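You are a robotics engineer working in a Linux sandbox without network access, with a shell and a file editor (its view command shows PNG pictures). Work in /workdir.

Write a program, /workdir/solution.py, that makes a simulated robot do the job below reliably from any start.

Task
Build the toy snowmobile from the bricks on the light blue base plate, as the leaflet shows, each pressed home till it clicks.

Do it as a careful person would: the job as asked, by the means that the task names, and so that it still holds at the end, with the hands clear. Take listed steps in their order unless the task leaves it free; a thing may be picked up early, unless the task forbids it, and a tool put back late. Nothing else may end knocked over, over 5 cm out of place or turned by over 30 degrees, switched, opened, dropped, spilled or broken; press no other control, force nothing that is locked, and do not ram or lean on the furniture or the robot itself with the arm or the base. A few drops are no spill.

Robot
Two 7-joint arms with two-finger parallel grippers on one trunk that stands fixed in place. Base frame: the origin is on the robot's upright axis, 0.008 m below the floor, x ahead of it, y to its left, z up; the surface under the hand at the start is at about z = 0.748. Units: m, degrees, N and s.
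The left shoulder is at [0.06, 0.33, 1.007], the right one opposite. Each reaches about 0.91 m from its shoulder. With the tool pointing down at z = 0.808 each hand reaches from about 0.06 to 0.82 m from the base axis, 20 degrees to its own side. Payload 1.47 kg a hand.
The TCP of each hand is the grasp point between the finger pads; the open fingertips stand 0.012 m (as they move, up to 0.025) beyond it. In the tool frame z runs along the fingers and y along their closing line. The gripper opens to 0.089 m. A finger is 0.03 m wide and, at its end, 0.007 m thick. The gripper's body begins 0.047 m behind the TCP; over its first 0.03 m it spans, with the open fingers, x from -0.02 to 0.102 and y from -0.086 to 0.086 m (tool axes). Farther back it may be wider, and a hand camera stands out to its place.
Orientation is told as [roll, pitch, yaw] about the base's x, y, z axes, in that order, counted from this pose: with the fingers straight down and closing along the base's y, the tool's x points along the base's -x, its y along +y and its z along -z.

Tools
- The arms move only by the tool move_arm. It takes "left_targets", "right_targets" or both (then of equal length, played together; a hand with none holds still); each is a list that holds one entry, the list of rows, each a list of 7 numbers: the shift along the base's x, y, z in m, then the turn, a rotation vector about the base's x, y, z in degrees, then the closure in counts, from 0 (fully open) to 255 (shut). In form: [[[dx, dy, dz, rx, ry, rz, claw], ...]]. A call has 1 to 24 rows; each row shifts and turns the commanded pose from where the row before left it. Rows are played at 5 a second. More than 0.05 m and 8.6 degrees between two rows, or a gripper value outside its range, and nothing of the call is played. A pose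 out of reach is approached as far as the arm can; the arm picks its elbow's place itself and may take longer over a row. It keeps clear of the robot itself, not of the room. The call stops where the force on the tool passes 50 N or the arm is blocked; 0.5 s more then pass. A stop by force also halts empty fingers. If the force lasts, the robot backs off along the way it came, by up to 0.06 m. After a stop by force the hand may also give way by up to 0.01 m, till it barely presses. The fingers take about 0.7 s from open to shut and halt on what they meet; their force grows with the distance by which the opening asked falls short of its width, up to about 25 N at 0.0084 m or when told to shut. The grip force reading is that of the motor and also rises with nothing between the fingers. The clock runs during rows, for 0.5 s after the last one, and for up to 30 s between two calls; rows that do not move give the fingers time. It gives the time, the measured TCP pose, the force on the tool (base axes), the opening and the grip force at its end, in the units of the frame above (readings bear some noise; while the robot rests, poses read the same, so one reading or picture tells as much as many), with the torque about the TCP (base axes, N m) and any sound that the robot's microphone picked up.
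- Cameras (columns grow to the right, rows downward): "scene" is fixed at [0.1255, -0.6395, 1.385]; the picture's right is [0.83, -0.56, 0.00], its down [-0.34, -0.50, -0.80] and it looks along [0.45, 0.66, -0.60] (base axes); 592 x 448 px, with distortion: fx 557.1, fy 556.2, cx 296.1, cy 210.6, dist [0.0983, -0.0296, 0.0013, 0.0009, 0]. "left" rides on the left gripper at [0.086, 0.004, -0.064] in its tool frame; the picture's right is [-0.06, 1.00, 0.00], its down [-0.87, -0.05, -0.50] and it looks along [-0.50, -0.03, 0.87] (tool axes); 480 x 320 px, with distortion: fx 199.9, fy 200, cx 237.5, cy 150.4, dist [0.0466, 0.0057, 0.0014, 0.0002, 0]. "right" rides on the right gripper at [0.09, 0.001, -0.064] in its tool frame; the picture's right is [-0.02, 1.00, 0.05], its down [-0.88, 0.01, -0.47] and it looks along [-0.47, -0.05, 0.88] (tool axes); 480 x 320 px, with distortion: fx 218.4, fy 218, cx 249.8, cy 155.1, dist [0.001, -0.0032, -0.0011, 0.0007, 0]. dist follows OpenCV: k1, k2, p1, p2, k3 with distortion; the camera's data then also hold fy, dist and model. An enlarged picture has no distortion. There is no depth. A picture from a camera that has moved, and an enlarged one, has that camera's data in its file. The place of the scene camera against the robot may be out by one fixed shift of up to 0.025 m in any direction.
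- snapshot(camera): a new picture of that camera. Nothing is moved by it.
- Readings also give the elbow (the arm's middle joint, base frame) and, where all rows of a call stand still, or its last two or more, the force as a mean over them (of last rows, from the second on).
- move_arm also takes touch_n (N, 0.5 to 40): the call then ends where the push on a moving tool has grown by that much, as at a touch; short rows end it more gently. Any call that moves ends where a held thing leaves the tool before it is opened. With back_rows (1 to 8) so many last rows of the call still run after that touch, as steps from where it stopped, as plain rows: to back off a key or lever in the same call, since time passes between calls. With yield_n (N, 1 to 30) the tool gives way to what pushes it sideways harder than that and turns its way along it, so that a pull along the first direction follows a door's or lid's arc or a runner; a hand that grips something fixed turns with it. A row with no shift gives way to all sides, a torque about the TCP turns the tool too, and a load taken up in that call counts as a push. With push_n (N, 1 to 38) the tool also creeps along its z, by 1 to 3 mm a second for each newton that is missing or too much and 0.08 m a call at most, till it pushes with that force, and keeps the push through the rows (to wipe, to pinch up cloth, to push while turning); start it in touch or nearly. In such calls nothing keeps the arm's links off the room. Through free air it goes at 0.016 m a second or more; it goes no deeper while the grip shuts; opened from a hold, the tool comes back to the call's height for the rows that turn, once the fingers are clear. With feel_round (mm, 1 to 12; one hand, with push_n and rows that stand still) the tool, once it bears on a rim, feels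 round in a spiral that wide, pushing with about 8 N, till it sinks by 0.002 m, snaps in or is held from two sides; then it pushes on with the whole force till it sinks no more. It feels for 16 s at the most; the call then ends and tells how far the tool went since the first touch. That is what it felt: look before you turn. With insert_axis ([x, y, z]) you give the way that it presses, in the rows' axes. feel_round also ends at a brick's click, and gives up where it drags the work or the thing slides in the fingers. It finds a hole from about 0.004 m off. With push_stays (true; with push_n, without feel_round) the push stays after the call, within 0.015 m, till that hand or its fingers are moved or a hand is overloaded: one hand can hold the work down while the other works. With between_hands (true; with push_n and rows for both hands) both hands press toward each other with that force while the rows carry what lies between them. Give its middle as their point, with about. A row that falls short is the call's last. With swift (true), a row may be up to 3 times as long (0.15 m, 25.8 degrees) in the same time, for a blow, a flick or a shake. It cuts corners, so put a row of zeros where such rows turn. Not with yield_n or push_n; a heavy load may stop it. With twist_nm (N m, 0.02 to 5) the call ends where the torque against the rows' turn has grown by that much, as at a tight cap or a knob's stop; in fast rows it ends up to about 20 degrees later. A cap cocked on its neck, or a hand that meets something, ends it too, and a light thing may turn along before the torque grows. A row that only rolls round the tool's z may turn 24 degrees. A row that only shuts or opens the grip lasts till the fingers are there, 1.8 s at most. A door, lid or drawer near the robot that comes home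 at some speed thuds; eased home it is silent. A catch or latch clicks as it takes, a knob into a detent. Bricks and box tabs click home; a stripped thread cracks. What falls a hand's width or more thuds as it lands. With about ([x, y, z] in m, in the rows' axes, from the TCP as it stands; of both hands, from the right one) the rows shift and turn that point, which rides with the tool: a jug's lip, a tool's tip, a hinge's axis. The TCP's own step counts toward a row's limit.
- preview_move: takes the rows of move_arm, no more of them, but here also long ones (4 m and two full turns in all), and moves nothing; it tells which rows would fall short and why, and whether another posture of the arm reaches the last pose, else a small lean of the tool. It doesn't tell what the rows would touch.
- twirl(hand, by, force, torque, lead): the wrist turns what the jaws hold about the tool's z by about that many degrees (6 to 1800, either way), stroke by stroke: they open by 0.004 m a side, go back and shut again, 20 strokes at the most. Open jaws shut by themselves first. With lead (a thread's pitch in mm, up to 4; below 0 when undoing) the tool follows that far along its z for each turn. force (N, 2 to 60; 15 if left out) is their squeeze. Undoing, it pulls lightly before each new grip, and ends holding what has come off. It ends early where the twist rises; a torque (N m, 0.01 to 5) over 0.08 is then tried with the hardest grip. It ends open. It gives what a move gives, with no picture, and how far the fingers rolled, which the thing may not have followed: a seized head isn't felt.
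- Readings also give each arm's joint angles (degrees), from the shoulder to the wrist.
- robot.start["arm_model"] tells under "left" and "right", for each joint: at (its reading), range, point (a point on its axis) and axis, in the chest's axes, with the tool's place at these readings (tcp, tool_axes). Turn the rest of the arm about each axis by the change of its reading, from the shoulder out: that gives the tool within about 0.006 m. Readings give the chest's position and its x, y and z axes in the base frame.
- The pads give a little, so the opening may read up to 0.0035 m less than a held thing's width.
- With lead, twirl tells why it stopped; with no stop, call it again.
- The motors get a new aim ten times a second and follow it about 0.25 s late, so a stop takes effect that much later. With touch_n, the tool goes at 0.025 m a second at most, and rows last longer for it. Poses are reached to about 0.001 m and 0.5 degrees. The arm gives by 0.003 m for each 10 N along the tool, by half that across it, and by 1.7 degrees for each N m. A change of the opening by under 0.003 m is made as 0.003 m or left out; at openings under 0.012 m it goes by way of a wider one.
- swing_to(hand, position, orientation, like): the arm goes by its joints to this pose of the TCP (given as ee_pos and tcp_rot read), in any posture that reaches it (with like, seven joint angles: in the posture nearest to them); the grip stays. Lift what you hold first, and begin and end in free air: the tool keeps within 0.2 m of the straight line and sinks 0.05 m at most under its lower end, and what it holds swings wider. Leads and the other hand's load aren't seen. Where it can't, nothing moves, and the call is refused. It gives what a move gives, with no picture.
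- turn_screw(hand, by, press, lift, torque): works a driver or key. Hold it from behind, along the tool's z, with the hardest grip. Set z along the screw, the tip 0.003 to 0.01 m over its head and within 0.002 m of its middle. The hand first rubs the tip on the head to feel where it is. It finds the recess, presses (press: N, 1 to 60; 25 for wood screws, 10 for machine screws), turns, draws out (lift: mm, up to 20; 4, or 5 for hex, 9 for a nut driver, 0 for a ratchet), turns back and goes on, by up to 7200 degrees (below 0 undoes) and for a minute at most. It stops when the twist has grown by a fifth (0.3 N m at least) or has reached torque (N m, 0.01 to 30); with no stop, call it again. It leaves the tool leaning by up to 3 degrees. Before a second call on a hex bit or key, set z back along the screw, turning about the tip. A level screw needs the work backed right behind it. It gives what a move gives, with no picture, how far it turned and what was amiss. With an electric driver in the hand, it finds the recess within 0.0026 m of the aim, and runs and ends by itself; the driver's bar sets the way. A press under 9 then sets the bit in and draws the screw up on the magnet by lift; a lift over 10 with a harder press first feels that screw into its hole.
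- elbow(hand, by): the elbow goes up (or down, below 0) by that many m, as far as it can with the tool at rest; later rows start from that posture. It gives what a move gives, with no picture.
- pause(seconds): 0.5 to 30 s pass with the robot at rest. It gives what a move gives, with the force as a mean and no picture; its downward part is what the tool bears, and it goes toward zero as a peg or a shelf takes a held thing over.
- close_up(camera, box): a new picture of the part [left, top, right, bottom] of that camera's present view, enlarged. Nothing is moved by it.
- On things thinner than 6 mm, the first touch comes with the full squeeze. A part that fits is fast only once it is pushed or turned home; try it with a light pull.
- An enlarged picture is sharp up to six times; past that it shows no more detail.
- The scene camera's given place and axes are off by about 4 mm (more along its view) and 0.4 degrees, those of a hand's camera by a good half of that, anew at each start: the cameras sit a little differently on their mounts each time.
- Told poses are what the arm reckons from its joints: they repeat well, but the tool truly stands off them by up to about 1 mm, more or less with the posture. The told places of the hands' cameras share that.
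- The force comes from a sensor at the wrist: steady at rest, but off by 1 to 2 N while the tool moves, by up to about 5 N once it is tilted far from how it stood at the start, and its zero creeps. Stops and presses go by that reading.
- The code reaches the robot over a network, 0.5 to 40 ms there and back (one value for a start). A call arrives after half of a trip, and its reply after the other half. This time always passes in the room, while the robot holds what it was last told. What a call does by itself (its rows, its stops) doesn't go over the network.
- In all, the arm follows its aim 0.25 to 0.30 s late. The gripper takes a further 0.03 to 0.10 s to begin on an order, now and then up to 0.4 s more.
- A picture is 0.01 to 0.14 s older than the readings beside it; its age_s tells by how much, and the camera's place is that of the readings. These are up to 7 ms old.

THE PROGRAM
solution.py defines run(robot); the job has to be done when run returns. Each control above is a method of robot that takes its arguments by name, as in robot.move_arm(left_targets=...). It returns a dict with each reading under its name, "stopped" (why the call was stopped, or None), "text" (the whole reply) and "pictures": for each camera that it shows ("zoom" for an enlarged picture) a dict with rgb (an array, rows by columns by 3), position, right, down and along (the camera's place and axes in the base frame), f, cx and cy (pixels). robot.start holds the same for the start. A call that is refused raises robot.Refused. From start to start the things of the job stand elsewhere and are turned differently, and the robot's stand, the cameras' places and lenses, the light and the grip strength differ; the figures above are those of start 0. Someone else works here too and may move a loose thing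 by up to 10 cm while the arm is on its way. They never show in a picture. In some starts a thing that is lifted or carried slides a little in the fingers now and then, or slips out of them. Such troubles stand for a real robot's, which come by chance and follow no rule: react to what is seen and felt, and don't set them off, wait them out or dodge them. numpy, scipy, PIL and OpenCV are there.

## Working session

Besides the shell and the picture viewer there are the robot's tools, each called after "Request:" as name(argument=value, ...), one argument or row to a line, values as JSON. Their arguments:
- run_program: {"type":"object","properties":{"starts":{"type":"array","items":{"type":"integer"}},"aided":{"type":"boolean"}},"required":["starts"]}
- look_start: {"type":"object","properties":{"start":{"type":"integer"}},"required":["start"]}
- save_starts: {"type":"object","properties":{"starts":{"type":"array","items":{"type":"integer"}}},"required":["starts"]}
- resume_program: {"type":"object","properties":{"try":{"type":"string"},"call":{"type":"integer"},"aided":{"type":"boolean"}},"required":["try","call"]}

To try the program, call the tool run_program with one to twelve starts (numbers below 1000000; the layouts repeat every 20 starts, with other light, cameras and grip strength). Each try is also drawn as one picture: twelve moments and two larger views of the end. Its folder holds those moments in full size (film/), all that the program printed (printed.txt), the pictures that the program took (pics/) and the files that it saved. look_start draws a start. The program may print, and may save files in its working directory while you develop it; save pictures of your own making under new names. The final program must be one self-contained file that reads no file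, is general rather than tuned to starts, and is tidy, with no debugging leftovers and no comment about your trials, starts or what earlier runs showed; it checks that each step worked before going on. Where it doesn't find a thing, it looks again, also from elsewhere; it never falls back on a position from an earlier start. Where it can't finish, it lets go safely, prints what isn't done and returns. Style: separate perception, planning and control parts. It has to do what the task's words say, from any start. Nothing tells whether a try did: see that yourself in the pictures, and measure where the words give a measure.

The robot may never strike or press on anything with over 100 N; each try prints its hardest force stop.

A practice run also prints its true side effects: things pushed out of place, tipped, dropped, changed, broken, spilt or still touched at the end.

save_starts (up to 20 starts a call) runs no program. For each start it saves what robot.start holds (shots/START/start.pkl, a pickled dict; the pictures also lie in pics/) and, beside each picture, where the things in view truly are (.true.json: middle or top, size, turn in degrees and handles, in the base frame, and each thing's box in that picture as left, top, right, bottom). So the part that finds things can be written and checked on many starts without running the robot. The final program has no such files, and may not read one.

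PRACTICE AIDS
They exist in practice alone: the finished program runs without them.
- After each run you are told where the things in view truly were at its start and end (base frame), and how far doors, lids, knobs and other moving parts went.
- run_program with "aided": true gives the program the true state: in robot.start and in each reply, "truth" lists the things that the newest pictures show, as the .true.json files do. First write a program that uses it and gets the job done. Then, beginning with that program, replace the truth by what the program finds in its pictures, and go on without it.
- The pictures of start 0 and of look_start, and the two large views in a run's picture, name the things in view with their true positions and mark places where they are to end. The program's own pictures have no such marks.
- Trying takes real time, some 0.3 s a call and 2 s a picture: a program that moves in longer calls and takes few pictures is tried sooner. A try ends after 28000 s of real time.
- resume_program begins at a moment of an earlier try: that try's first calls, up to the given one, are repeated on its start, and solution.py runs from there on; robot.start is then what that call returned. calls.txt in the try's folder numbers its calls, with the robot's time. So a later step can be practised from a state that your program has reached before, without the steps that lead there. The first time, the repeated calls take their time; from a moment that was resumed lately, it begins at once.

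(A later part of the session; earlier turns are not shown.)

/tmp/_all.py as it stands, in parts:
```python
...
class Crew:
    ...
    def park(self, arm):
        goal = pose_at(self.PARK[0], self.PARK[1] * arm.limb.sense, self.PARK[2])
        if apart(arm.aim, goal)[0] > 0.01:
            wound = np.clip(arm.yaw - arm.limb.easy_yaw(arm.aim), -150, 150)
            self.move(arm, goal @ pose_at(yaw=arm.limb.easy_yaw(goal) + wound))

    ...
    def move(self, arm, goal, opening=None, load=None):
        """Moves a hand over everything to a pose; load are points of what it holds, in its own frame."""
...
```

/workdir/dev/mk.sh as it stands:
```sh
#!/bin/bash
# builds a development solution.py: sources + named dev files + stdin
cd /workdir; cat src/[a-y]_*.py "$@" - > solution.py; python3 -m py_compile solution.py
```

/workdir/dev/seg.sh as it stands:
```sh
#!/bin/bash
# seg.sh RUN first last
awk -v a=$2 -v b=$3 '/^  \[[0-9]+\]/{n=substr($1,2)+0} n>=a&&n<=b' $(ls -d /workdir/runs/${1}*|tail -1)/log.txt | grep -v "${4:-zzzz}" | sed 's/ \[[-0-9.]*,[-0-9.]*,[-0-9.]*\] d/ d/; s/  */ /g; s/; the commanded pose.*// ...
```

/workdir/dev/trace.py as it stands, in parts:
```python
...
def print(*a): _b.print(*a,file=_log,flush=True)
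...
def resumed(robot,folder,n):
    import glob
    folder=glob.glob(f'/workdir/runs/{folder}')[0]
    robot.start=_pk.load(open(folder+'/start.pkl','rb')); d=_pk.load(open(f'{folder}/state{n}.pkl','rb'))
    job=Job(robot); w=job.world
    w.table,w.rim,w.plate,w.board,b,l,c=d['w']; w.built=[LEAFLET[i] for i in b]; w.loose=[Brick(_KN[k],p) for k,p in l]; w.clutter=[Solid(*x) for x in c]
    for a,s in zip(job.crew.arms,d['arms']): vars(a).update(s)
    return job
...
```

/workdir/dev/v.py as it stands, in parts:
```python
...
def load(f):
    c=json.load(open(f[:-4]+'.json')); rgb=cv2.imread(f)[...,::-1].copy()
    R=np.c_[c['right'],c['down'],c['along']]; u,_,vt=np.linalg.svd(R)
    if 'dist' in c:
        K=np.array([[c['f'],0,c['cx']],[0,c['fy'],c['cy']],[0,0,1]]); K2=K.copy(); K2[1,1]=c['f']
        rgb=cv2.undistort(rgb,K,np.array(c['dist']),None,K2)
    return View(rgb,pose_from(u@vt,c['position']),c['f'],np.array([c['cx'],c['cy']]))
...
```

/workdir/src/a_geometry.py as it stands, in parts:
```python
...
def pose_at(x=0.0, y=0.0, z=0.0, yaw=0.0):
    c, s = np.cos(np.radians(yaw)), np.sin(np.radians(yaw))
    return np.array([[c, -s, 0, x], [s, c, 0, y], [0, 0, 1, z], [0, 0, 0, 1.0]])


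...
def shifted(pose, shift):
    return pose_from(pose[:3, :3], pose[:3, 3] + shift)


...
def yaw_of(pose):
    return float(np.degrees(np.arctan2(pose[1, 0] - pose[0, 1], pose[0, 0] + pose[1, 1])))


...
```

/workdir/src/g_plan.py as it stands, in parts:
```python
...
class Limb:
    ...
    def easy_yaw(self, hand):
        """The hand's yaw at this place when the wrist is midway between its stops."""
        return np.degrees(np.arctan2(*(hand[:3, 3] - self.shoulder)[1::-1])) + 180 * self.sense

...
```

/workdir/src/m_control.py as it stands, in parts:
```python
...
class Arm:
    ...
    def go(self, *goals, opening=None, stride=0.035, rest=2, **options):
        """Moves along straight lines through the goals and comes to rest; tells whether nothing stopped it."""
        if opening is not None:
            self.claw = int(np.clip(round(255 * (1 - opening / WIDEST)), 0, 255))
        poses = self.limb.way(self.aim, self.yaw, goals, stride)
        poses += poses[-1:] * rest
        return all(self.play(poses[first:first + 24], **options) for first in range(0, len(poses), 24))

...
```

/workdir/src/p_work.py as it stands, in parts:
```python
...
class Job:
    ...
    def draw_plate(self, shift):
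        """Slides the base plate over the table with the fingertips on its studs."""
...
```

```bash
cd /workdir && for x in "021_start22 325 329" "021_start23 163 166" "021_start24 104 107" "021_start28 105 108" "021_start29 118 123"; do set -- $x; echo "## $1"; awk -v a=$2 -v b=$3 '/^  \[[0-9]+\]/{n=substr($1,2)+0} n>=a&&n<=b' runs/$1/log.txt | grep -v "^loc\|^rec" | sed 's/  */ /g' | cut -c1-420; done; grep -h "^ *\(106\|105\)\b" runs/021_start24/calls.txt | cut -c1-600
```

```text
## 021_start22
 [325] l [597.6 -11.8 822.2] [0.4,0.1,137.3] d[-0.8 0. -0.6] F[-0.5,0.0,0.3] w50.8 
 plate [603.86 -17.05 736.64] [ -0.03 -0.02 137.06] s0.83 o0.82 n1484 moved 0.8
 off [ 0.35 0.16 -0.18] [-0.01 -0.31 0.01]
state 327
===== red 2x3 slope L final=True cost 4.0 hold [ -8. 0. -24.59] [-0. 0. 90.] from [753.1 115.91 736.58] [ -0. -0. -88.68] to [574.57 10.17 775.05] [ -0.03 -0.02 137.06] T393
 [328] l [738.7 111.9 796.4] [0.5,0.1,179.6] d[0. 0. 0.] F[-0.3,-0.3,0.3] w63.6 STOP ['left hand out of reach,approached as far as the arm can: row 7 (row 7: joint 1 at its end (1 is at the shoulder); short by 0.007 m and 2.0 degrees)']
Step 6: the left hand was stopped on its way: out of reach.
 [329] l [738.7 112.5 797.4] [0.4,0.1,179.7] d[0. 0.6 1. ] F[-0.5,-0.1,0.5] w55.6 
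## 021_start23
 [163] l [491.2 298.8 758.9] [0.2,0.1,-106.2] d[-0. 0.5 0. ] F[0.1,-0.2,-0.2] w31.9 {'touch_n': 4} 
 [164] l [491.1 298.9 758.9] [0.2,0.1,-106.2] d[-0.1 0.6 0. ] F[0.1,-0.1,-0.2] w15.7 
 [165] l [559.8 50. 800.1] [-0.4,-0.2,-53.6] d[0. 0. 0.] F[0.0,0.1,-0.4] w15.7 STOP ['left hand out of reach,approached as far as the arm can: row 10 (row 10: joint 1,7 at its end (1 is at the shoulder); short by 0.018 m and 4.0 degrees)']
Step 2: the left hand was stopped on its way: out of reach.
 [166] l [491.1 297.2 774.6] [0.0,0.2,-105.9] d[-0.1 -1.1 0.7] F[0.1,0.1,-0.4] w15.7 
## 021_start24
 [104] l [642.5 385.8 766.7] [0.1,0.0,80.9] d[-0.5 0.1 -0.6] F[-0.3,0.1,-0.4] w31.9 {'touch_n': 4} 
 [105] l [642.6 385.9 766.9] [0.1,0.0,80.9] d[-0.4 0.2 -0.4] F[-0.4,0.1,-0.3] w15.5 
 [106] l [669. 16.5 808. ] [0.3,0.0,108.1] d[0. 0. 0.] F[-0.2,0.2,-0.4] w15.5 STOP ['left hand out of reach,approached as far as the arm can: row 14 (row 14: joint 1 at its end (1 is at the shoulder); short by 0.016 m and 1.0 degrees)']
Step 2: the left hand was stopped on its way: out of reach.
 [107] l [643.4 385.4 782.7] [-0.2,0.1,80.9] d[ 0.4 -0.3 0.4] F[-0.4,0.1,-0.4] w15.5 
## 021_start28
 [105] l [643.3 295. 773.2] [0.0,-0.2,119.3] d[-0.4 -0.5 -0.5] F[-0.6,-0.5,-0.3] w31.8 {'touch_n': 4} 
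 [106] l [643.2 295.1 773.1] [0.0,-0.2,119.3] d[-0.5 -0.4 -0.6] F[-0.8,-0.2,-0.3] w15.7 
 [107] l [584.2 -54.8 813.4] [-0.1,-0.2,91.5] d[0. 0. 0.] F[-0.5,-0.3,-0.3] w15.7 STOP ['left hand out of reach,approached as far as the arm can: row 13 (row 13: joint 1 at its end (1 is at the shoulder); short by 0.026 m and 2.0 degrees)']
Step 2: the left hand was stopped on its way: out of reach.
 [108] l [644. 296.1 789. ] [0.2,0.1,119.7] d[0.3 0.6 0.3] F[-0.6,-0.4,-0.2] w15.7 
## 021_start29
 [118] l [678.6 92.5 804.4] [-2.6,2.3,94.0] d[-1.7 10.7 -0.4] F[-0.4,-0.4,0.2] w0.0 
 [119] l [678.6 92.5 804.3] [-2.6,2.3,94.0] d[-1.7 10.7 -0.5] F[-0.3,-0.7,0.1] w49.9 
 plate [661.35 31.12 743.96] [ 0. 0. 94.11] s0.91 o0.95 n1143 moved 19.2
 off [ 0.31 0.03 -0.27] [ 0.04 -0.22 -0.06]
state 121
===== black 1x4 plate R final=True cost 0.0 hold [ -0. 0. -26.58] [0. 0. 0.] from [ 696.95 -243.05 744.01] [ -0. 0. 100.77] to [633.97 77.28 750.36] [ 0. 0. 94.11] T152
 [122] l [ 298.4 461.5 1019.8] [-1.1,1.3,142.6] d[-1.6 11.5 -0.2] F[-0.4,-0.4,-0.1] w49.9 
Step 2: the left hand fell short of its goal.
 [123] r [ 299.5 -449.7 1019.9] [0.3,0.0,-56.3] d[-0.5 0.3 -0.1] F[0.0,0.0,0.0] w23.5 
105 163.1 s move_arm
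106 166.6 s move_arm
```

```bash
cd /workdir && python3 - <<'E'
import pickle,numpy as np,glob
np.set_printoptions(suppress=True,linewidth=200,precision=3)
s=pickle.load(open('shots/0/start.pkl','rb'))
for k in('left','right'):
    m=s['arm_model'][k]
    for i in range(7): print(k[0],i+1,m['at'][i],m['range'][i],m['point'][i],m['axis'][i])
    print(m['tcp'])
for r in ['021_start24','021_start28','021_start23','021_start22']:
    for f in sorted(glob.glob(f'runs/{r}/state*.pkl'),key=lambda f:int(f.split('state')[1][:-4]))[:7]:
        d=pickle.load(open(f,'rb')); a=d['arms'][0]['reading']
        print(f[5:],a['left_ee_pos'],a['left_tcp_rot'][2],a['left_joint angles'],a['left_elbow'])
E
dev/seg.sh 021_start29 96 120 "^loc" | cut -c1-140
```

```text
l 1 67.68 [-175.0, 175.0] [0.06, 0.33, 0.0] [0.0, 0.0, -1.0]
l 2 -40.14 [-116.0, 118.0] [0.06, 0.33, 0.0] [0.9251, 0.3797, 0.0]
l 3 -38.88 [-175.0, 175.0] [-0.0117, 0.5047, 0.224] [0.2448, -0.5964, -0.7645]
l 4 126.5 [-3.0, 181.0] [0.0306, 0.4883, 0.2503] [0.538, 0.7395, -0.4046]
l 5 -23.87 [-175.0, 175.0] [0.3245, 0.3037, 0.3035] [-0.794, 0.6057, 0.0513]
l 6 87.14 [-95.0, 178.0] [0.3245, 0.3037, 0.3035] [0.6065, 0.7951, -0.0005]
l 7 -142.61 [-175.0, 175.0] [0.3848, 0.2576, 0.2064] [0.0015, -0.0005, 1.0]
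[0.3846, 0.2577, 0.0566]
r 1 43.03 [-175.0, 175.0] [0.06, -0.33, 0.0] [0.0, 0.0, 1.0]
r 2 -8.36 [-116.0, 118.0] [0.06, -0.33, 0.0] [-0.6823, 0.731, 0.0]
r 3 -13.82 [-175.0, 175.0] [0.0288, -0.3591, 0.2899] [-0.1063, -0.0993, 0.9894]
r 4 112.99 [-3.0, 181.0] [0.0743, -0.3338, 0.2973] [-0.4898, 0.8711, 0.0347]
r 5 -2.06 [-175.0, 175.0] [0.3799, -0.1614, 0.2844] [0.8381, 0.4815, -0.2564]
r 6 75.13 [-95.0, 178.0] [0.3799, -0.1614, 0.2844] [-0.4981, 0.8671, 0.0]
r 7 -150.14 [-175.0, 175.0] [0.4458, -0.1236, 0.1874] [0.0002, 0.0001, -1.0]
[0.4459, -0.1236, 0.0376]
021_start24/state63.pkl [0.5997, 0.1795, 1.0705] 0.1 [148.3, -30.8, -112.0, 77.3, -28.6, 89.9, -146.9] [0.228, 0.376, 1.248]
021_start24/state100.pkl [0.6253, -0.0159, 0.8013] 108.8 [175.5, -73.2, -108.1, 67.7, -67.1, 81.0, -12.6] [0.348, 0.3031, 1.0761]
021_start24/state133.pkl [0.3803, 0.24, 1.0701] -0.2 [114.9, -75.1, -45.4, 120.8, -50.7, 116.6, -108.7] [0.2091, 0.5629, 1.118]
021_start24/state168.pkl [0.6001, 0.1808, 1.0699] 0.1 [147.6, -63.3, -71.6, 73.6, -68.1, 113.5, -129.8] [0.3009, 0.4239, 1.1528]
021_start28/state61.pkl [0.3802, 0.2401, 1.0703] -0.2 [168.3, 31.0, -159.4, 126.5, 10.3, 82.9, -175.2] [-0.0431, 0.29, 1.283]
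021_start28/state100.pkl [0.2998, 0.4497, 1.0195] 56.2 [138.3, 43.5, -168.7, 143.8, 7.7, 79.1, -158.7] [-0.0559, 0.2129, 1.2549]
021_start28/state135.pkl [0.6005, 0.1806, 1.0697] 0.0 [147.8, -63.6, -71.3, 73.2, -68.3, 113.8, -130.0] [0.3021, 0.4241, 1.1519]
021_start28/state170.pkl [0.6002, 0.1803, 1.0704] 0.2 [148.4, -65.3, -69.2, 73.2, -70.4, 115.3, -129.1] [0.306, 0.4231, 1.1458]
021_start23/state69.pkl [0.5999, 0.1799, 1.07] 0.0 [150.5, -69.2, -64.6, 72.3, -75.2, 119.3, -128.4] [0.315, 0.4189, 1.132]
021_start23/state123.pkl [0.6003, 0.1805, 1.0697] 0.5 [146.2, -58.9, -76.8, 73.7, -62.3, 109.5, -131.2] [0.292, 0.4241, 1.1689]
021_start23/state159.pkl [0.6016, 0.0617, 0.7927] 130.2 [157.5, -70.2, -105.0, 88.7, -69.0, 76.4, 11.2] [0.3379, 0.39, 1.093]
021_start23/state195.pkl [0.6004, 0.179, 1.07] 0.2 [145.7, -55.7, -80.6, 73.6, -58.3, 106.9, -132.7] [0.285, 0.4209, 1.1789]
021_start23/state232.pkl [0.5693, 0.0293, 0.7931] 130.3 [160.8, -64.8, -109.1, 92.9, -64.2, 71.7, 15.3] [0.333, 0.3728, 1.1163]
021_start23/state277.pkl [0.6421, -0.0144, 0.7921] 131.0 [175.2, -87.3, -88.7, 63.0, -88.0, 92.0, 9.3] [0.356, 0.3022, 1.022]
021_start23/state303.pkl [0.5996, 0.0344, 0.8079] -139.2 [160.0, -84.3, -88.8, 85.3, -85.4, 91.9, 106.2] [0.3518, 0.38, 1.0371]
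021_start22/state62.pkl [0.5998, 0.18, 1.0705] -0.2 [154.1, -25.8, -123.3, 77.5, -21.5, 87.9, -151.4] [0.2169, 0.3581, 1.2579]
021_start22/state104.pkl [0.5935, 0.0354, 0.7969] 138.0 [168.0, -55.0, -123.8, 89.0, -48.9, 63.3, 13.9] [0.3199, 0.3411, 1.1509]
021_start22/state140.pkl [0.5592, -0.0022, 0.7966] 137.6 [170.7, -54.5, -122.2, 91.7, -50.2, 63.3, 19.6] [0.3191, 0.327, 1.1541]
021_start22/state187.pkl [0.2996, 0.4505, 1.0202] -162.2 [42.1, -66.5, -41.2, 140.4, -37.4, 97.3, 34.8] [-0.1049, 0.5249, 1.16]
021_start22/state211.pkl [0.2996, 0.4505, 1.0202] -162.2 [42.1, -66.5, -41.2, 140.4, -37.4, 97.3, 34.8] [-0.1049, 0.5249, 1.16]
021_start22/state223.pkl [0.2996, 0.4505, 1.0202] -162.2 [42.1, -66.5, -41.2, 140.4, -37.4, 97.3, 34.8] [-0.1049, 0.5249, 1.16]
021_start22/state246.pkl [0.2996, 0.4505, 1.0202] -162.2 [42.1, -66.5, -41.2, 140.4, -37.4, 97.3, 34.8] [-0.1049, 0.5249, 1.16]
 [96] l [692.4 40.2 782.7] d[-1.2 11.1 -0.2] F[0.1,-0.2,0.0] w15.7 
 [97] l [692. 40.3 780.6] d[-1.6 11.2 0. ] F[-0.3,-0.2,0.2] w15.7 {'touch_n': 2} STOP 
 off [1.05 0.16 3.37] [-0.09 0.16 0.23] None
 [98] l [689.5 50.7 779.8] d[-1. 9.2 7.4] F[0.5,-1.5,9.8] w15.7 
 [99] l [689.6 50.7 779.8] d[-0.1 8.4 12.2] F[-0.7,-2.0,15.3] w15.7 
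 [100] l [689.5 50.8 779.8] d[ 0.6 7.9 16.3] F[1.2,-2.5,19.7] w15.7 
 [101] l [689.6 50.7 779.6] d[ 1.2 7.3 19.4] F[1.2,-3.2,23.7] w15.7 
 [102] l [689.5 50.7 779.6] d[ 1.7 6.9 22.6] F[1.5,-2.4,27.6] w15.7 
 [103] l [688.4 62.9 780.1] d[-1.1 12.2 0.5] F[-0.9,-0.4,0.9] w15.7 
PRESS grip False
 [104] l [687.9 61.9 780.2] d[-1.6 11.2 0.6] F[-0.4,-0.2,0.4] w24.1 
 [105] l [687.6 62.1 814.6] d[-1.9 11.4 0. ] F[-0.1,-0.4,0.0] w24.1 
 plate [663.19 11.96 743.97] [-0.01 -0. 93.06] s0.89 o0.96 n1195 moved 21.5
 off [0.85 0.18 2.04] [-0.1 0.69 0.02]
 [108] l [687.7 62.2 814.7] d[-1.8 11.5 0.1] F[-0.3,-0.3,0.0] w0.0 
 [109] l [682.9 72.9 792.4] d[-1.7 11.7 0.1] F[0.0,0.0,-0.1] w0.0 
 [110] l [683. 72.7 787.5] d[-1.6 11.5 0. ] F[-0.1,-0.9,0.6] w0.0 {'touch_n': 2.5} STOP 
 [111] l [680.6 82.2 786.2] d[-0.6 8. 8.5] F[0.9,-3.4,9.7] w0.0 
 [112] l [680.7 82.2 785.9] d[ 0.7 7. 14.7] F[1.5,-3.6,18.8] w0.0 
 [113] l [680.2 82.5 785.3] d[ 1.2 6.5 19.8] F[0.4,-3.4,25.3] w0.0 
 [114] l [680.2 82.2 784.9] d[ 2.3 5.3 25.1] F[0.5,-3.7,32.8] w0.0 
 [115] l [680.1 82.2 784.8] d[ 3.1 4.6 29.9] F[-0.2,-3.7,38.4] w0.0 
 [116] l [680.3 81.8 784.8] d[ 4. 3.6 34. ] F[1.4,-4.5,43.2] w0.0 ['heard: click']
 [117] l [678.9 92.7 785.3] d[-1.4 10.9 0.5] F[-0.7,-0.8,2.5] w0.0 
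PRESS top True
 [118] l [678.6 92.5 804.4] d[-1.7 10.7 -0.4] F[-0.4,-0.4,0.2] w0.0 
 [119] l [678.6 92.5 804.3] d[-1.7 10.7 -0.5] F[-0.3,-0.7,0.1] w49.9 
 plate [661.35 31.12 743.96] [ 0. 0. 94.11] s0.91 o0.95 n1143 moved 19.2
 off [ 0.31 0.03 -0.27] [ 0.04 -0.22 -0.06]
state 121
===== black 1x4 plate R final=True cost 0.0 hold [ -0. 0. -26.58] [0. 0. 0.] from [ 696.95 -243.05 744.01] [ -0. 0. 100.77] to [633.97 77.28
```

```bash
cd /workdir && awk '/^  \[[0-9]+\]/{n=substr($1,2)+0} n>=59&&n<=68' runs/021_start29/log.txt | grep -v "^loc\|^rec" | sed 's/  */ /g' | cut -c1-400; python3 - <<'E'
import pickle,numpy as np,glob
for side in ('left','right'):
  print(side)
  for i in range(20):
    s=pickle.load(open(f'/workdir/shots/{i}/start.pkl','rb')); print(' ',np.round(s[side+'_ee_pos'],2).tolist(),np.round(s[side+'_joint angles'][:3]).astype(int).tolist(),end='')
  print()
seen=set()
for f in sorted(glob.glob(f'/workdir/runs/02[01]*/state*.pkl')):
    d=pickle.load(open(f,'rb')); a=d['arms'][1]['reading']; k=tuple(np.round(a['right_ee_pos'],1))
    if k in seen: continue
    seen.add(k); print(f[14:],a['right_ee_pos'],a['right_tcp_rot'][2],a['right_joint angles'])
E
```

```text
 [60] r [ 299.7 -449.4 1020. ] [0.3,0.0,-56.3] d[-0.3 0.6 0. ] F[0.1,-0.2,0.2] w88.4 
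 [61] l [481.7 266.5 806.1] [-0.4,0.0,128.6] d[-0. -0.3 0.5] F[0.0,-0.4,0.1] w31.9 
 [63] l [481.7 266.4 800.7] [-0.4,0.0,128.6] d[-0.1 -0.1 0. ] F[0.1,-0.5,0.0] w31.9 
 [64] l [482. 266.2 771. ] [-0.4,0.0,128.6] d[ 0.2 -0.3 0.3] F[0.1,-0.2,0.0] w31.9 {'touch_n': 4} 
 [65] l [482. 266.2 771. ] [-0.4,0.0,128.6] d[ 0.2 -0.3 0.3] F[-0.3,-0.2,-0.1] w15.7 
 [66] l [692.7 41.8 811.9] [-0.1,0.3,91.4] d[0.6 2.3 0.1] F[0.1,0.0,0.0] w15.7 
 plate [669.06 -8.77 744.13] [-0. -0. 91.12] s0.93 o0.98 n1204 moved 0.4
left
  [0.38, 0.26, 1.06] [68, -40, -39]  [0.43, 0.18, 1.02] [53, -18, -28]  [0.42, 0.19, 1.01] [73, -24, -44]  [0.43, 0.16, 1.06] [52, -16, -24]  [0.39, 0.32, 1.06] [65, -44, -43]  [0.44, 0.15, 1.06] [49, -12, -21]  [0.45, 0.3, 1.01] [76, -34, -58]  [0.41, 0.21, 1.03] [91, -44, -54]  [0.43, 0.16, 1.02] [50, -14, -23]  [0.5, 0.4, 1.01] [88, -51, -70]  [0.47, 0.25, 0.99] [92, -37, -67]  [0.45, 0.09, 1.03] [31, -4, 0]  [0.44, 0.13, 1.05] [54, -10, -24]  [0.44, 0.14, 1.03] [48, -11, -20]  [0.44, 0.31, 1.03] [-64, -37, 52]  [0.44, 0.15, 1.0] [48, -11, -20]  [0.45, 0.09, 0.99] [24, -3, 6]  [0.47, 0.26, 1.01] [92, -40, -64]  [0.41, 0.22, 1.06] [70, -32, -40]  [0.43, 0.26, 1.07] [70, -33, -45]
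right
  [0.45, -0.12, 1.04] [43, -8, -14]  [0.43, -0.17, 1.01] [66, -19, -38]  [0.45, -0.24, 1.03] [89, -38, -59]  [0.46, -0.17, 1.06] [98, -25, -63]  [0.38, -0.09, 1.08] [46, -16, -8]  [0.4, -0.22, 1.04] [64, -31, -38]  [0.44, -0.13, 1.05] [57, -11, -27]  [0.45, -0.11, 1.02] [36, -6, -6]  [0.47, -0.13, 1.01] [22, -4, 3]  [0.46, -0.04, 0.99] [30, 4, 6]  [0.43, -0.18, 1.04] [66, -21, -37]  [0.38, -0.27, 1.08] [62, -41, -35]  [0.42, -0.19, 1.03] [66, -24, -38]  [0.45, -0.26, 1.04] [88, -39, -59]  [0.38, -0.08, 1.07] [42, -13, -3]  [0.43, -0.17, 1.0] [67, -18, -39]  [0.37, -0.27, 1.09] [69, -44, -38]  [0.43, -0.18, 1.01] [66, -20, -38]  [0.45, -0.11, 1.06] [36, -7, -7]  [0.44, -0.13, 1.05] [57, -11, -28]
020_start20/state103.pkl [0.4648, -0.0279, 0.8086] 172.1 [94.7, 39.2, -63.4, 117.2, 45.1, 52.3, 14.2]
020_start20/state137.pkl [0.2998, -0.4494, 1.0197] 109.1 [116.4, 48.9, -153.9, 143.2, 19.7, 82.9, 22.7]
020_start20/state218.pkl [0.4743, -0.0513, 0.8234] -99.2 [148.4, -48.2, -105.0, 116.6, -54.4, 61.8, -10.8]
020_start20/state279.pkl [0.5509, -0.0593, 0.8398] -9.2 [151.5, -62.8, -100.0, 99.8, -63.9, 76.8, -105.0]
020_start20/state439.pkl [0.5302, -0.0512, 0.8682] 171.3 [150.7, -49.4, -104.2, 105.2, -52.5, 68.0, 72.4]
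020_start20/state64.pkl [0.6002, -0.1788, 1.0702] 0.1 [48.4, 22.1, -43.2, 77.3, 14.9, 86.6, -173.7]
020_start26/state136.pkl [0.2994, -0.4503, 1.0199] -56.3 [138.0, 43.5, -168.7, 143.8, 7.8, 79.3, -158.9]
020_start26/state276.pkl [0.558, 0.0097, 0.818] -62.1 [66.4, 42.9, -41.1, 92.1, 32.1, 57.5, -102.8]
020_start26/state320.pkl [0.5306, 0.0601, 0.8186] -62.6 [69.2, 43.3, -38.5, 89.8, 30.4, 57.7, -95.6]
020_start26/state446.pkl [0.5415, 0.0238, 0.8525] -62.8 [171.3, -51.2, -116.4, 90.4, -49.4, 70.3, -52.4]
020_start26/state58.pkl [0.38, -0.2399, 1.0701] -0.1 [167.8, 31.0, -159.0, 126.5, 10.7, 82.9, -175.3]
021_start21/state474.pkl [0.5655, -0.0318, 0.8526] -39.2 [156.8, -77.7, -87.7, 91.6, -77.8, 91.7, -71.9]
021_start22/state223.pkl [0.7035, -0.136, 0.797] 47.1 [53.7, 62.3, -59.5, 81.4, 67.5, 62.7, 114.7]
021_start25/state146.pkl [0.2985, -0.1602, 1.0701] 0.3 [160.3, 49.1, -145.3, 130.7, 25.7, 92.3, -174.5]
021_start28/state100.pkl [0.7104, -0.1624, 0.8066] 67.7 [169.6, -59.5, -136.3, 66.1, -39.5, 69.1, 144.5]
```

```bash
cd /workdir && awk '/^  \[[0-9]+\]/{n=substr($1,2)+0} n>=69&&n<=82' runs/021_start29/log.txt | grep -v "^loc\|^rec" | sed 's/  */ /g' | cut -c1-300
```

```text
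 [69] l [692.6 41.7 812. ] [-0.2,0.3,91.4] d[0.4 2.5 0.1] F[-0.1,-0.3,0.2] w15.7 
 [70] l [692.1 39.2 782.9] [-0.2,0.3,91.4] d[-0.1 0. 0.2] F[0.1,-0.3,0.1] w15.7 {'touch_n': 4} 
 [71] l [692.7 40.8 782.7] [0.0,0.0,91.0] d[0.4 1.6 0.2] F[0.3,0.5,-0.3] w15.7 
 [72] l [692.2 39.5 783.2] [-0.1,0.3,91.4] d[0.2 1.4 0.7] F[0.1,-0.1,0.0] w15.7 
 [73] l [692.2 39.7 783.1] [-0.1,0.3,91.4] d[0.2 1.8 0.9] F[0.2,-0.3,0.0] w15.7 
 [74] l [692.2 39.7 783.2] [-0.1,0.3,91.4] d[0.2 2.1 1.2] F[0.0,-0.3,0.1] w15.7 
 [75] l [692.7 41.2 781.9] [0.1,-0.2,91.4] d[0.7 3.9 0.2] F[-0.1,-0.2,0.1] w15.7 
 [76] l [693. 41.1 781.4] [0.1,-0.2,91.4] d[1. 3.8 0. ] F[0.1,-0.3,0.7] w15.7 {'touch_n': 2} STOP 
 [77] l [693.1 41.4 782.7] [0.1,-0.2,91.4] d[ 1.1 4.1 -0.2] F[-0.2,-0.3,0.3] w15.7 
 [78] l [691.8 38.7 783.1] [-0.1,0.3,91.3] d[0.7 3.6 0.2] F[-0.1,-0.1,0.1] w15.7 
 [79] l [692.3 40.2 782.8] [-0.1,0.3,91.0] d[0.9 4.8 0.2] F[0.0,-0.2,-0.2] w15.7 
 [80] l [692.3 40.1 782.8] [-0.1,0.3,90.9] d[0.9 5.3 0.2] F[0.0,-0.3,0.1] w15.7 
 [81] l [691.6 39.7 783. ] [-0.1,0.3,91.4] d[0.2 5.5 0.4] F[0.3,-0.4,-0.2] w15.7 
 [82] l [691.6 39.7 782.9] [-0.1,0.3,91.4] d[-0.2 5.8 0.5] F[-0.1,0.0,-0.1] w15.7 
```

```bash
cd /workdir && dev/mk.sh dev/trace.py <<'E'
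def run(robot):
    job=resumed(robot,'021_start24',100); arm=job.crew.arms[0]; crew=job.crew
    def J(t): print('J',t,arm.joints,arm.reading['left_elbow'],arm.reading['t'])
    here=arm.aim.copy(); J('start')
    def swing(goal_yaw=None):
        az=np.degrees(np.arctan2(*(arm.aim[:3,3]-arm.limb.shoulder)[1::-1]))
        like=[-az,10,0,105,0,75,-(arm.limb.easy_yaw(arm.aim)-arm.yaw)]
        try:
            r=robot.swing_to(hand='left',position=arm.aim[:3,3].tolist(),orientation=[0,0,yaw_of(arm.aim)],like=[float(x) for x in like])
            arm.reading=r; print('like',np.round(like),r['text'][:900])
        except robot.Refused as e: print('REFUSED',e)
        J('swung')
    hub=pose_at(0.06+0.48*np.cos(0.4),0.33-0.48*np.sin(0.4),0.95,yaw_of(here))
    crew.move(arm,hub); J('hub'); swing()
    for i in range(2):
        arm.go(shifted(hub,[0.01,0,0]),hub); J('wiggle')
    crew.move(arm,here); J('plate')
    r=robot.preview_move(left_targets=[[[0,0,0.05,0,0,0,0],[-0.3,0.3,0,0,0,100,0],[0.6,0,0,0,0,0,0]]]); print(r)
    for x,y,yaw in [(0.64,0.386,81),(0.63,0,108),(0.476,0.28,-98),(0.63,0,108),(0.42,0.346,110),(0.63,0,-72),(0.33,0.3,20),(0.63,0,108)]:
        try: crew.move(arm,pose_at(x,y,0.83,yaw))
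        except Trouble as e: print(e)
        J((x,y,yaw))
    crew.move(arm,hub); J('hub'); swing()
    crew.park(arm); J('park')
    try: crew.move(arm,here)
    except Trouble as e: print(e)
    J('plate')
E
```

```text
(no output)
```

Request:
resume_program(
  try="021_start24",
  call=100,
)

```text
start 24: the program ran to its end; ended at 220 s after 20 calls; force stops 0; side effects: none; picture: runs/022_start24/film.png
truly, at the start (base frame, m): light blue base plate middle [0.633, 0.037, 0.745], turned -72.0 degrees; black one-by-four building plate middle [0.643, 0.386, 0.745], turned -99.0 degrees; black one-by-four building plate middle [0.476, 0.28, 0.745], turned -98.0 degrees; grey two-by-four building plate middle [0.423, 0.346, 0.745], turned 110.0 degrees; black two-by-four brick middle [0.737, 0.277, 0.752], turned -44.0 degrees; grey two-by-four brick middle [0.703, -0.272, 0.752], turned -86.0 degrees; red two-by-six building plate middle [0.463, -0.037, 0.745], turned 115.0 degrees; red two-by-two building plate middle [0.553, -0.22, 0.745], turned 48.0 degrees; black two-by-three brick middle [0.657, 0.211, 0.752], turned 17.0 degrees; red two-by-two brick middle [0.778, 0.076, 0.752], turned 120.0 degrees; red two-by-three sloped brick middle [0.569, 0.232, 0.752], turned -174.0 degrees; white two-by-two sloped brick middle [0.644, 0.271, 0.752], turned 78.0 degrees; green two-by-two brick middle [0.421, 0.169, 0.752], turned 102.0 degrees; yellow two-by-two brick middle [0.448, -0.198, 0.752], turned -76.0 degrees
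truly, at the end (base frame, m): light blue base plate middle [0.633, 0.038, 0.745], turned -71.0 degrees; black one-by-four building plate middle [0.643, 0.386, 0.745], turned -99.0 degrees; black one-by-four building plate middle [0.626, -0.015, 0.752], turned -71.0 degrees; grey two-by-four building plate middle [0.423, 0.346, 0.745], turned 110.0 degrees; black two-by-four brick middle [0.737, 0.277, 0.752], turned -44.0 degrees; grey two-by-four brick middle [0.703, -0.272, 0.752], turned -86.0 degrees; red two-by-six building plate middle [0.463, -0.037, 0.745], turned 115.0 degrees; red two-by-two building plate middle [0.553, -0.22, 0.745], turned 48.0 degrees; black two-by-three brick middle [0.657, 0.211, 0.752], turned 17.0 degrees; red two-by-two brick middle [0.778, 0.076, 0.752], turned 120.0 degrees; red two-by-three sloped brick middle [0.569, 0.232, 0.752], turned -174.0 degrees; white two-by-two sloped brick middle [0.644, 0.271, 0.752], turned 78.0 degrees; green two-by-two brick middle [0.421, 0.169, 0.752], turned 102.0 degrees; yellow two-by-two brick middle [0.448, -0.198, 0.752], turned -76.0 degrees; leaflet middle [0.958, 0.009, 0.873], turned -90.0 degrees; white peg tub middle [0.526, -0.487, 0.759], turned -71.0 degrees
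```

```bash
cd /workdir && grep -v "^  \[" runs/022*/log.txt | cut -c1-700
```

```text
J start [175.5, -73.2, -108.1, 67.7, -67.1, 81.0, -12.6] [0.348, 0.3031, 1.0761] 154.5
J hub [128.8, -57.3, -79.6, 111.7, -56.0, 86.9, -8.7] [0.2511, 0.486, 1.1732] 157.8
like [ 23.  10.   0. 105.   0.  75. -48.] t: 160.7
left_ee_pos: [0.5025, 0.1435, 0.95]
left_tcp_rot: [-0.1, 0.1, 108.7]
left_contact_force: [0.0, 0.1, -0.2]
left_moment: [-0.01, -0.02, 0.01]
left_grip_width: 0.0499
left_finger_force: 0.1
left_joint angles: [32.4, 2.9, -9.7, 116.6, 0.6, 60.4, -48.9]
left_elbow: [0.121, 0.3021, 1.2968]
right_ee_pos: [0.2997, -0.4501, 1.0201]
right_tcp_rot: [0.1, 0.2, -56.2]
right_contact_force: [-0.6, 0.1, -0.1]
right_moment: [0.0, -0.1, 0.01]
right_grip_width: 0.0887
right_finger_force: 0.1
right_joint angles: [24.4, -54.6, -34.3, 142.0, -27.2, 87.7, -119.8]
right_elbow: [-0.1219, -0.445, 1.2121]
chest position: [-0.0002, 0.0001, 1.007]
chest axes: [[1.0, 0.0, 0.0001], [0.0, 1.0, 0.0], [-0.0001, 0.0, 1.0]]
J swung [32.4, 2.9, -9.7, 116.6, 0.6, 60.4, -48.9] [0.121, 0.3021, 1.2968] 160.7
J wiggle [32.4, 2.8, -9.6, 116.6, 0.5, 60.4, -48.8] [0.12, 0.3019, 1.2971] 162.0
J wiggle [32.3, 2.8, -9.5, 116.6, 0.5, 60.4, -48.8] [0.121, 0.3019, 1.297] 163.4
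J plate [34.3, 48.8, -4.4, 72.6, 3.9, 58.9, -41.9] [0.2731, 0.19, 1.1601] 166.4
{'stopped': None, 'text': 'left hand would fall short: row 3 (row 3: the arm is stretched; short by 0.15 m and 0.0 degrees; no clear posture reaches the last pose from here)', 'left hand would fall short': 'row 3 (row 3: the arm is stretched; short by 0.15 m and 0.0 degrees; no clear posture reaches the last pose from here)', 'pictures': {}}
J (0.64, 0.386, 81) [0.4, 30.4, -6.9, 99.1, 4.7, 50.9, -107.6] [0.2531, 0.3348, 1.233] 170.2
J (0.63, 0, 108) [33.3, 45.4, -4.8, 73.7, 4.1, 60.9, -44.0] [0.2679, 0.1991, 1.175] 174.0
J (0.476, 0.28, -98) [47.1, 4.1, -40.2, 138.3, 4.6, 38.6, 85.2] [0.126, 0.3081, 1.2958] 179.4
J (0.63, 0, 108) [32.6, 45.6, -3.8, 73.3, 3.2, 61.3, -43.5] [0.2687, 0.1999, 1.175] 184.8
J (0.42, 0.346, 110) [14.9, -7.2, -17.8, 150.1, -3.6, 36.9, -69.9] [0.0759, 0.3421, 1.3041] 188.5
J (0.63, 0, -72) [43.8, 47.4, -20.8, 73.1, 17.2, 62.7, 129.1] [0.253, 0.171, 1.1688] 195.1
J (0.33, 0.3, 20) [24.2, -27.4, -20.8, 166.6, -14.3, 40.0, -143.6] [-0.016, 0.384, 1.2899] 203.9
J (0.63, 0, 108) [37.9, 45.8, -11.7, 73.9, 9.4, 61.1, -47.1] [0.261, 0.1871, 1.1739] 207.9
J hub [40.6, 3.0, -18.0, 116.4, 1.1, 60.7, -49.2] [0.1201, 0.2999, 1.2972] 210.6
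like [ 23.  10.   0. 105.   0.  75. -48.] t: 211.8
left_ee_pos: [0.502, 0.1432, 0.9502]
left_tcp_rot: [0.0, 0.0, 108.7]
left_contact_force: [-0.3, 0.3, -0.1]
left_moment: [-0.03, -0.05, 0.02]
left_grip_width: 0.0499
left_finger_force: 0.0
left_joint angles: [24.1, 2.9, -1.2, 116.4, 0.1, 60.7, -48.4]
left_elbow: [0.1219, 0.3039, 1.2972]
right_ee_pos: [0.2997, -0.4501, 1.0201]
right_tcp_rot: [0.1, 0.2, -56.2]
right_contact_force: [-0.4, 0.2, -0.3]
right_moment: [0.0, -0.07, 0.01]
right_grip_width: 0.0887
right_finger_force: 0.0
right_joint angles: [24.3, -54.6, -34.3, 142.0, -27.2, 87.6, -119.8]
right_elbow: [-0.1229, -0.4452, 1.2119]
chest position: [-0.0002, 0.0001, 1.007]
chest axes: [[1.0, 0.0, 0.0], [0.0, 1.0, 0.0], [0.0, 0.0, 1.0]]
J swung [24.1, 2.9, -1.2, 116.4, 0.1, 60.7, -48.4] [0.1219, 0.3039, 1.2972] 211.8
J park [-3.8, -44.5, -16.6, 143.3, -11.7, 80.3, -35.8] [-0.1101, 0.3339, 1.2511] 215.4
J plate [26.9, 49.3, 6.9, 72.0, -6.1, 59.4, -36.8] [0.285, 0.209, 1.159] 220.4
```

```bash
cd /workdir && dev/seg.sh 021_start23 68 92 "^rec" | cut -c1-150 | head -32;  grep -h "^table\|^camera" runs/021_start23/log.txt runs/021_start25/log.txt; dev/seg.sh 021_start25 66 75 "^rec" | cut -c1-150; grep "^missing\|=====" runs/021_start25/log.txt | cut -c1-250
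```

```text
 [70] r [ 299.5 -449.4 1019.7] d[-0.5 0.6 -0.3] F[0.1,-0.4,0.4] w88.7 
 [71] l [581.6 220.3 882.9] d[-0.6 -0.1 -0.6] F[-0.3,0.2,-0.3] w31.9 
 [72] l [573.7 239.7 794.2] d[ 0. -0. -0.1] F[0.1,0.1,-0.2] w31.9 
loc#36 1 [573.77 238.83 732.13] [-0. 0. 86.99] s0.68 o0.84 n214 0.0s
 [74] l [573.4 238.4 788.8] d[-0.4 -0.4 0.1] F[-0.1,-0.1,-0.3] w31.9 
 [75] l [573.5 238. 758.6] d[-0.3 -0.8 -0.1] F[-0.2,0.0,-0.2] w31.9 {'touch_n': 4} 
 [76] l [573.4 238. 758.6] d[-0.4 -0.8 -0.1] F[-0.2,-0.1,-0.2] w15.7 
 [77] l [603.2 60.9 800.8] d[-0.1 0.2 0.1] F[0.1,0.0,-0.4] w15.7 
loc#37 1 [ -0.7 0.33 -26.35] [ 0.07 -0.09 179.99] s0.57 o0.71 n302 0.1s
loc#38 1 [614.89 9.68 731.73] [ 0. -0.03 130.07] s0.80 o0.94 n945 0.1s
 plate [614.89 9.69 731.73] [ 0.01 -0.05 130.07] s0.80 o0.94 n945 moved 1.7
 [80] l [601.8 61.2 800.9] d[-1. 0.2 0.1] F[0.0,-0.2,-0.2] w15.7 
 [81] l [603.1 63.1 781.7] d[0. 0. 0.] F[-0.2,-0.1,-0.1] w15.7 {'touch_n': 4} STOP ['left hand out of reach,approached as far as the arm can: row 8 (r
 [82] l [602.6 62.8 789.1] d[-0.5 -0.3 -0.6] F[-0.1,0.0,-0.3] w15.7 
loc#39 1 [ -0.65 0.32 -26.38] [ 0.17 -0. 179.98] s0.57 o0.69 n303 0.1s
loc#40 1 [614.89 9.61 731.51] [ 0.01 -0.04 130.05] s0.81 o0.93 n885 0.1s
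 plate [614.88 9.63 731.52] [ 0.01 -0.06 130.04] s0.81 o0.93 n886 moved 0.2
 [85] l [602.2 62.3 789. ] d[-0.3 1.4 -0.1] F[-0.1,0.0,-0.3] w15.7 
 [86] l [602.5 62.6 781.6] d[0. 0. 0.] F[0.0,-0.1,-0.3] w15.7 {'touch_n': 4} STOP ['left hand out of reach,approached as far as the arm can: row 4 (ro
 [87] l [602.6 63.2 789.7] d[0.1 0.6 0.1] F[-0.1,-0.1,-0.4] w15.7 
loc#41 1 [ -0.91 0.45 -26.06] [ 0.21 -0.24 -179.79] s0.56 o0.71 n301 0.1s
loc#42 1 [614.93 9.75 731.75] [ 0.01 -0.03 130.07] s0.81 o0.92 n878 0.1s
 plate [614.92 9.76 731.75] [ 0.02 -0.06 130.07] s0.81 o0.92 n878 moved 0.3
 [90] l [603.2 63.8 790.7] d[0.8 3. 1. ] F[-0.1,0.2,-0.4] w15.7 
 [91] l [602.9 63.1 787.4] d[0. 0. 0.] F[-0.1,-0.1,-0.2] w15.7 {'touch_n': 4} STOP ['left hand out of reach,approached as far as the arm can: row 2 (r
 [92] l [603. 63.5 795.6] d[0.1 0.4 0.2] F[-0.1,0.0,-0.2] w15.7 
Step 2: the black 1x4 plate does not get down to its studs.
camera [ 2.43 -1.62 -0.2 ] [0.07 0.08 0.13] plate [614.92   9.81 731.38] [  0.     0.   130.04] 0.64
table 0.732 [ 2.43 -1.62  0.3 ] [0.07 0.08 0.13]
camera [-0.26  2.2   0.51] [ 0.32  0.05 -0.09] plate [615.82   8.6  732.  ] [  0.     0.   130.01] 0.42
table 0.7327000000000001 [-0.26  2.2   1.06] [ 0.32  0.05 -0.09]
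camera [-0.31 -1.1  -0.29] [0.05 0.1  0.01] plate [423.86 -74.83 741.76] [ 0.   0.  51.1] 0.28
table 0.7439 [-0.31 -1.1   1.56] [0.05 0.1  0.01]
camera [1.82 2.94 2.03] [-0.01 -0.12  0.04] plate [423.12 -75.42 743.9 ] [ 0.    0.   51.05] 0.26
table 0.754 [ 1.82  2.94 12.  ] [-0.01 -0.12  0.04]
 [68] r [ 299. -450.4 1020.3] d[-1. -0.4 0.3] F[-0.1,-0.2,-0.2] w88.8 
 [69] l [300.9 147.7 815.6] d[ 0.3 0.3 -0. ] F[0.0,0.1,0.0] w31.4 
loc#34 1 [300.63 144.39 744.19] [ 0. 0. 100.23] s0.78 o0.95 n214 0.0s
 [71] l [300.5 144.3 800.1] d[-0.1 -0.1 -0.7] F[-0.1,0.3,0.2] w31.4 
 [72] l [300.4 144. 770.8] d[-0.2 -0.4 -0. ] F[0.1,0.0,0.0] w31.4 {'touch_n': 4} 
 [73] l [300.4 144. 770.8] d[-0.2 -0.4 -0. ] F[0.3,0.3,0.0] w15.5 
 [74] l [471.5 -52.7 821.4] d[ 0.2 -0.4 -0.5] F[0.0,0.0,-0.1] w15.5 
loc#35 1 [ 1. -0.04 -27.08] [ 0. -0.11 0.34] s0.60 o0.84 n290 0.1s
loc#36 1 [424.01 -77.5 750.74] [ 0. 0. 50.85] s0.35 o0.36 n1238 0.1s
 plate [ 403.76 -102.17 750.61] [ 0. -0. 50.76] s0.38 o0.44 n1042 moved 33.5
Step 2: the base plate is not where it was.
missing [] clutter [[377.0, -584.0, 134.0], [648.0, -677.0, 82.0], [564.0, -623.0, 87.0], [430.0, -672.0, 43.0], [594.0, -36.0, 31.0], [334.0, 89.0, 40.0], [748.0, 95.0, 69.0], [603.0, -36.0, 28.0]]
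===== black 1x4 plate L final=True cost 0.0 hold [  0.     0.   -26.58] [ 0. -0.  0.] from [300.56 147.36 754.  ] [  0.    -0.   100.26] to [471.28 -52.34 760.27] [ 0.02 -0.01 51.06] T78
missing ['grey 2x4 brick'] clutter [[366.0, 138.0, 73.0], [300.0, 150.0, 69.0], [594.0, -36.0, 29.0], [590.0, 145.0, 30.0], [377.0, -584.0, 135.0], [647.0, -678.0, 83.0], [373.0, 129.0, 71.0], [565.0, -624.0, 87.0], [429.0, -671.0, 40.0], [750.0, 99.
===== black 1x4 plate L final=True cost 0.0 hold [  0.     0.   -26.58] [  0.   0. 180.] from [442.77 234.69 754.  ] [-0.    0.   83.42] to [471.62 -52.59 760.4 ] [ 0.02 -0.01 51.05] T143
missing ['grey 2x4 brick'] clutter [[366.0, 138.0, 73.0], [594.0, -35.0, 29.0], [591.0, 145.0, 30.0], [376.0, -585.0, 136.0], [648.0, -678.0, 82.0], [372.0, 127.0, 69.0], [565.0, -625.0, 87.0], [429.0, -670.0, 41.0], [750.0, 93.0, 61.0], [602.0, -35.
===== black 1x4 plate L final=True cost 0.0 hold [ -0.     0.   -26.58] [  0.  -0. 180.] from [300.98 147.13 754.  ] [  0.    -0.   100.06] to [471.42 -52.49 760.3 ] [ 0.02 -0.01 51.06] T196
missing ['grey 2x4 brick'] clutter [[369.0, 139.0, 72.0], [937.0, 319.0, 63.0], [300.0, 150.0, 69.0], [590.0, 146.0, 31.0], [594.0, -35.0, 29.0], [377.0, -586.0, 138.0], [647.0, -678.0, 82.0], [375.0, 129.0, 69.0], [564.0, -625.0, 87.0], [431.0, -672
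```

```bash
cd /workdir && grep -B7 "^table 0.754" runs/021_start25/log.txt | sed 's/  */ /g' | cut -c1-330; grep -h -o "stopped in row [0-9]* ([a-z ]*): [^;']*\|hand out of reach[^']*" runs/02[01]*/log.txt | sed 's/[0-9.]\+/N/g; s/left\|right/X/' | cut -c1-170 | sort | uniq -c | sort -rn; grep -h "^  \[" runs/02[01]*/log.txt | grep -o "\['.*" | grep -v "^\['stopped\|^\['heard\|out of reach" | sed 's/[0-9.]\+/N/g; s/left\|right/X/' | cut -c1-170| sort | uniq -c | sort -rn | head
```

```text
 [424.07 -74.45 856.68] [ -0.02 0.22 -179.83] miss [ 0.02 0.03 -0.26] [0. 0.09 0.02]
 [424.04 -74.54 857.22] [-0.24 -0.16 90.14] miss [-0.03 0.05 0.21] [-0.05 0.05 -0.01]
 [33] r [423. -76.6 793.8] [0.3,-0.2,51.3] d[-0.1 -1.2 0.6] F[-0.7,0.2,0.1] w11.8 
loc#11 1 [422.79 -75.37 744.03] [-0. -0. 51.04] s0.89 o0.95 n1265 0.1s
 plate [422.79 -75.37 744.03] [-0. -0. 51.04] s0.89 o0.95 n1265 moved 0.4
 [35] r [423.5 -76.8 789.3] [0.3,-0.2,51.3] d[0. 0. 0.] F[-0.5,-0.1,0.2] w11.8 {'touch_n': 2.5} STOP ['right hand out of reach,approached as far as the arm can: row 6 (row 6: joint 1,7 at its end (1 is at the shoulder); short by 0.003 m and 1.0 degrees)']
 [36] r [422.9 -76.9 804.8] [0.3,-0.2,51.3] d[-0.6 -0.1 0.5] F[-0.5,0.1,-0.2] w11.8 
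table 0.754 [ 1.82 2.94 12. ] [-0.01 -0.12 0.04]
     10 hand out of reach,approached as far as the arm can: row N (row N: joint N at its end (N is at the shoulder); short by N m and N degrees)
      6 hand out of reach,approached as far as the arm can: row N (row N: joint N,N at its end (N is at the shoulder); short by N m and N degrees)
      4 stopped in row N (X hand): the held thing left the tool
      1 stopped in row N (X hand): the force on the tool passed its limit at N N (the readings are from after the stop)
```

```bash
cd /workdir && ls runs/021_start21/state* | head -20 | tr '\n' ' '; dev/mk.sh dev/trace.py <<'E'
def run(robot):
    job=resumed(robot,'021_start21',54)
    job.draw_plate(np.array([-0.085,0.035,0]))
    for a in job.crew.arms: job.crew.park(a)
E
```

```text
runs/021_start21/state140.pkl runs/021_start21/state190.pkl runs/021_start21/state216.pkl runs/021_start21/state254.pkl runs/021_start21/state278.pkl runs/021_start21/state324.pkl runs/021_start21/state361.pkl runs/021_start21/state386.pkl runs/021_start21/state412.pkl runs/021_start21/state433.pkl runs/021_start21/state453.pkl runs/021_start21/state474.pkl runs/021_start21/state510.pkl runs/021_start21/state61.pkl runs/021_start21/state97.pkl 
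```

Request:
resume_program(
  try="021_start21",
  call=54,
)

```text
start 21: the program crashed; ended at 93 s after 0 calls; force stops 0; side effects: none; picture: runs/023_start21/film.png
truly, at the start (base frame, m): light blue base plate middle [0.546, -0.01, 0.737], turned -40.0 degrees; black one-by-four building plate middle [0.425, 0.362, 0.737], turned 68.0 degrees; black one-by-four building plate middle [0.378, 0.153, 0.737], turned -64.0 degrees; grey two-by-four building plate middle [0.531, -0.239, 0.737], turned 73.0 degrees; black two-by-four brick middle [0.456, -0.115, 0.744], turned 115.0 degrees; grey two-by-four brick middle [0.604, 0.222, 0.744], turned -78.0 degrees; red two-by-six building plate middle [0.667, 0.339, 0.737], turned -100.0 degrees; red two-by-two building plate middle [0.484, -0.206, 0.737], turned 105.0 degrees; black two-by-three brick middle [0.38, -0.189, 0.744], turned -75.0 degrees; red two-by-two brick middle [0.555, 0.152, 0.744], turned 66.0 degrees; red two-by-three sloped brick middle [0.534, 0.224, 0.744], turned 67.0 degrees; white two-by-two sloped brick middle [0.532, 0.345, 0.744], turned 89.0 degrees; green two-by-two brick middle [0.509, -0.347, 0.744], turned 83.0 degrees; yellow two-by-two brick middle [0.402, 0.259, 0.744], turned -84.0 degrees; purple peg middle [0.633, -0.525, 0.74], turned -164.0 degrees; yellow peg middle [0.524, -0.601, 0.74], turned -80.0 degrees
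truly, at the end (base frame, m): light blue base plate middle [0.546, -0.01, 0.737], turned -40.0 degrees; black one-by-four building plate middle [0.425, 0.362, 0.737], turned 68.0 degrees; black one-by-four building plate middle [0.378, 0.153, 0.737], turned -64.0 degrees; grey two-by-four building plate middle [0.531, -0.239, 0.737], turned 73.0 degrees; black two-by-four brick middle [0.456, -0.115, 0.744], turned 115.0 degrees; grey two-by-four brick middle [0.604, 0.222, 0.744], turned -78.0 degrees; red two-by-six building plate middle [0.667, 0.339, 0.737], turned -100.0 degrees; red two-by-two building plate middle [0.484, -0.206, 0.737], turned 105.0 degrees; black two-by-three brick middle [0.38, -0.189, 0.744], turned -75.0 degrees; red two-by-two brick middle [0.555, 0.152, 0.744], turned 66.0 degrees; red two-by-three sloped brick middle [0.534, 0.224, 0.744], turned 67.0 degrees; white two-by-two sloped brick middle [0.532, 0.345, 0.744], turned 89.0 degrees; green two-by-two brick middle [0.509, -0.347, 0.744], turned 83.0 degrees; yellow two-by-two brick middle [0.402, 0.259, 0.744], turned -84.0 degrees
Traceback (most recent call last):
  File "solution.py", line 1790, in run
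    job=resumed(robot,'021_start21',54)
  File "solution.py", line 1778, in resumed
    robot.start=_pk.load(open(folder+'/start.pkl','rb')); d=_pk.load(open(f'{folder}/state{n}.pkl','rb'))
                                                                     ~~~~^^^^^^^^^^^^^^^^^^^^^^^^^^^^^^^
FileNotFoundError: [Errno 2] No such file or directory: '/workdir/runs/021_start21/state54.pkl'
```

```bash
cd /workdir && sed -i "s/'021_start21',54/'021_start21',61/" solution.py
```

```text
(no output)
```

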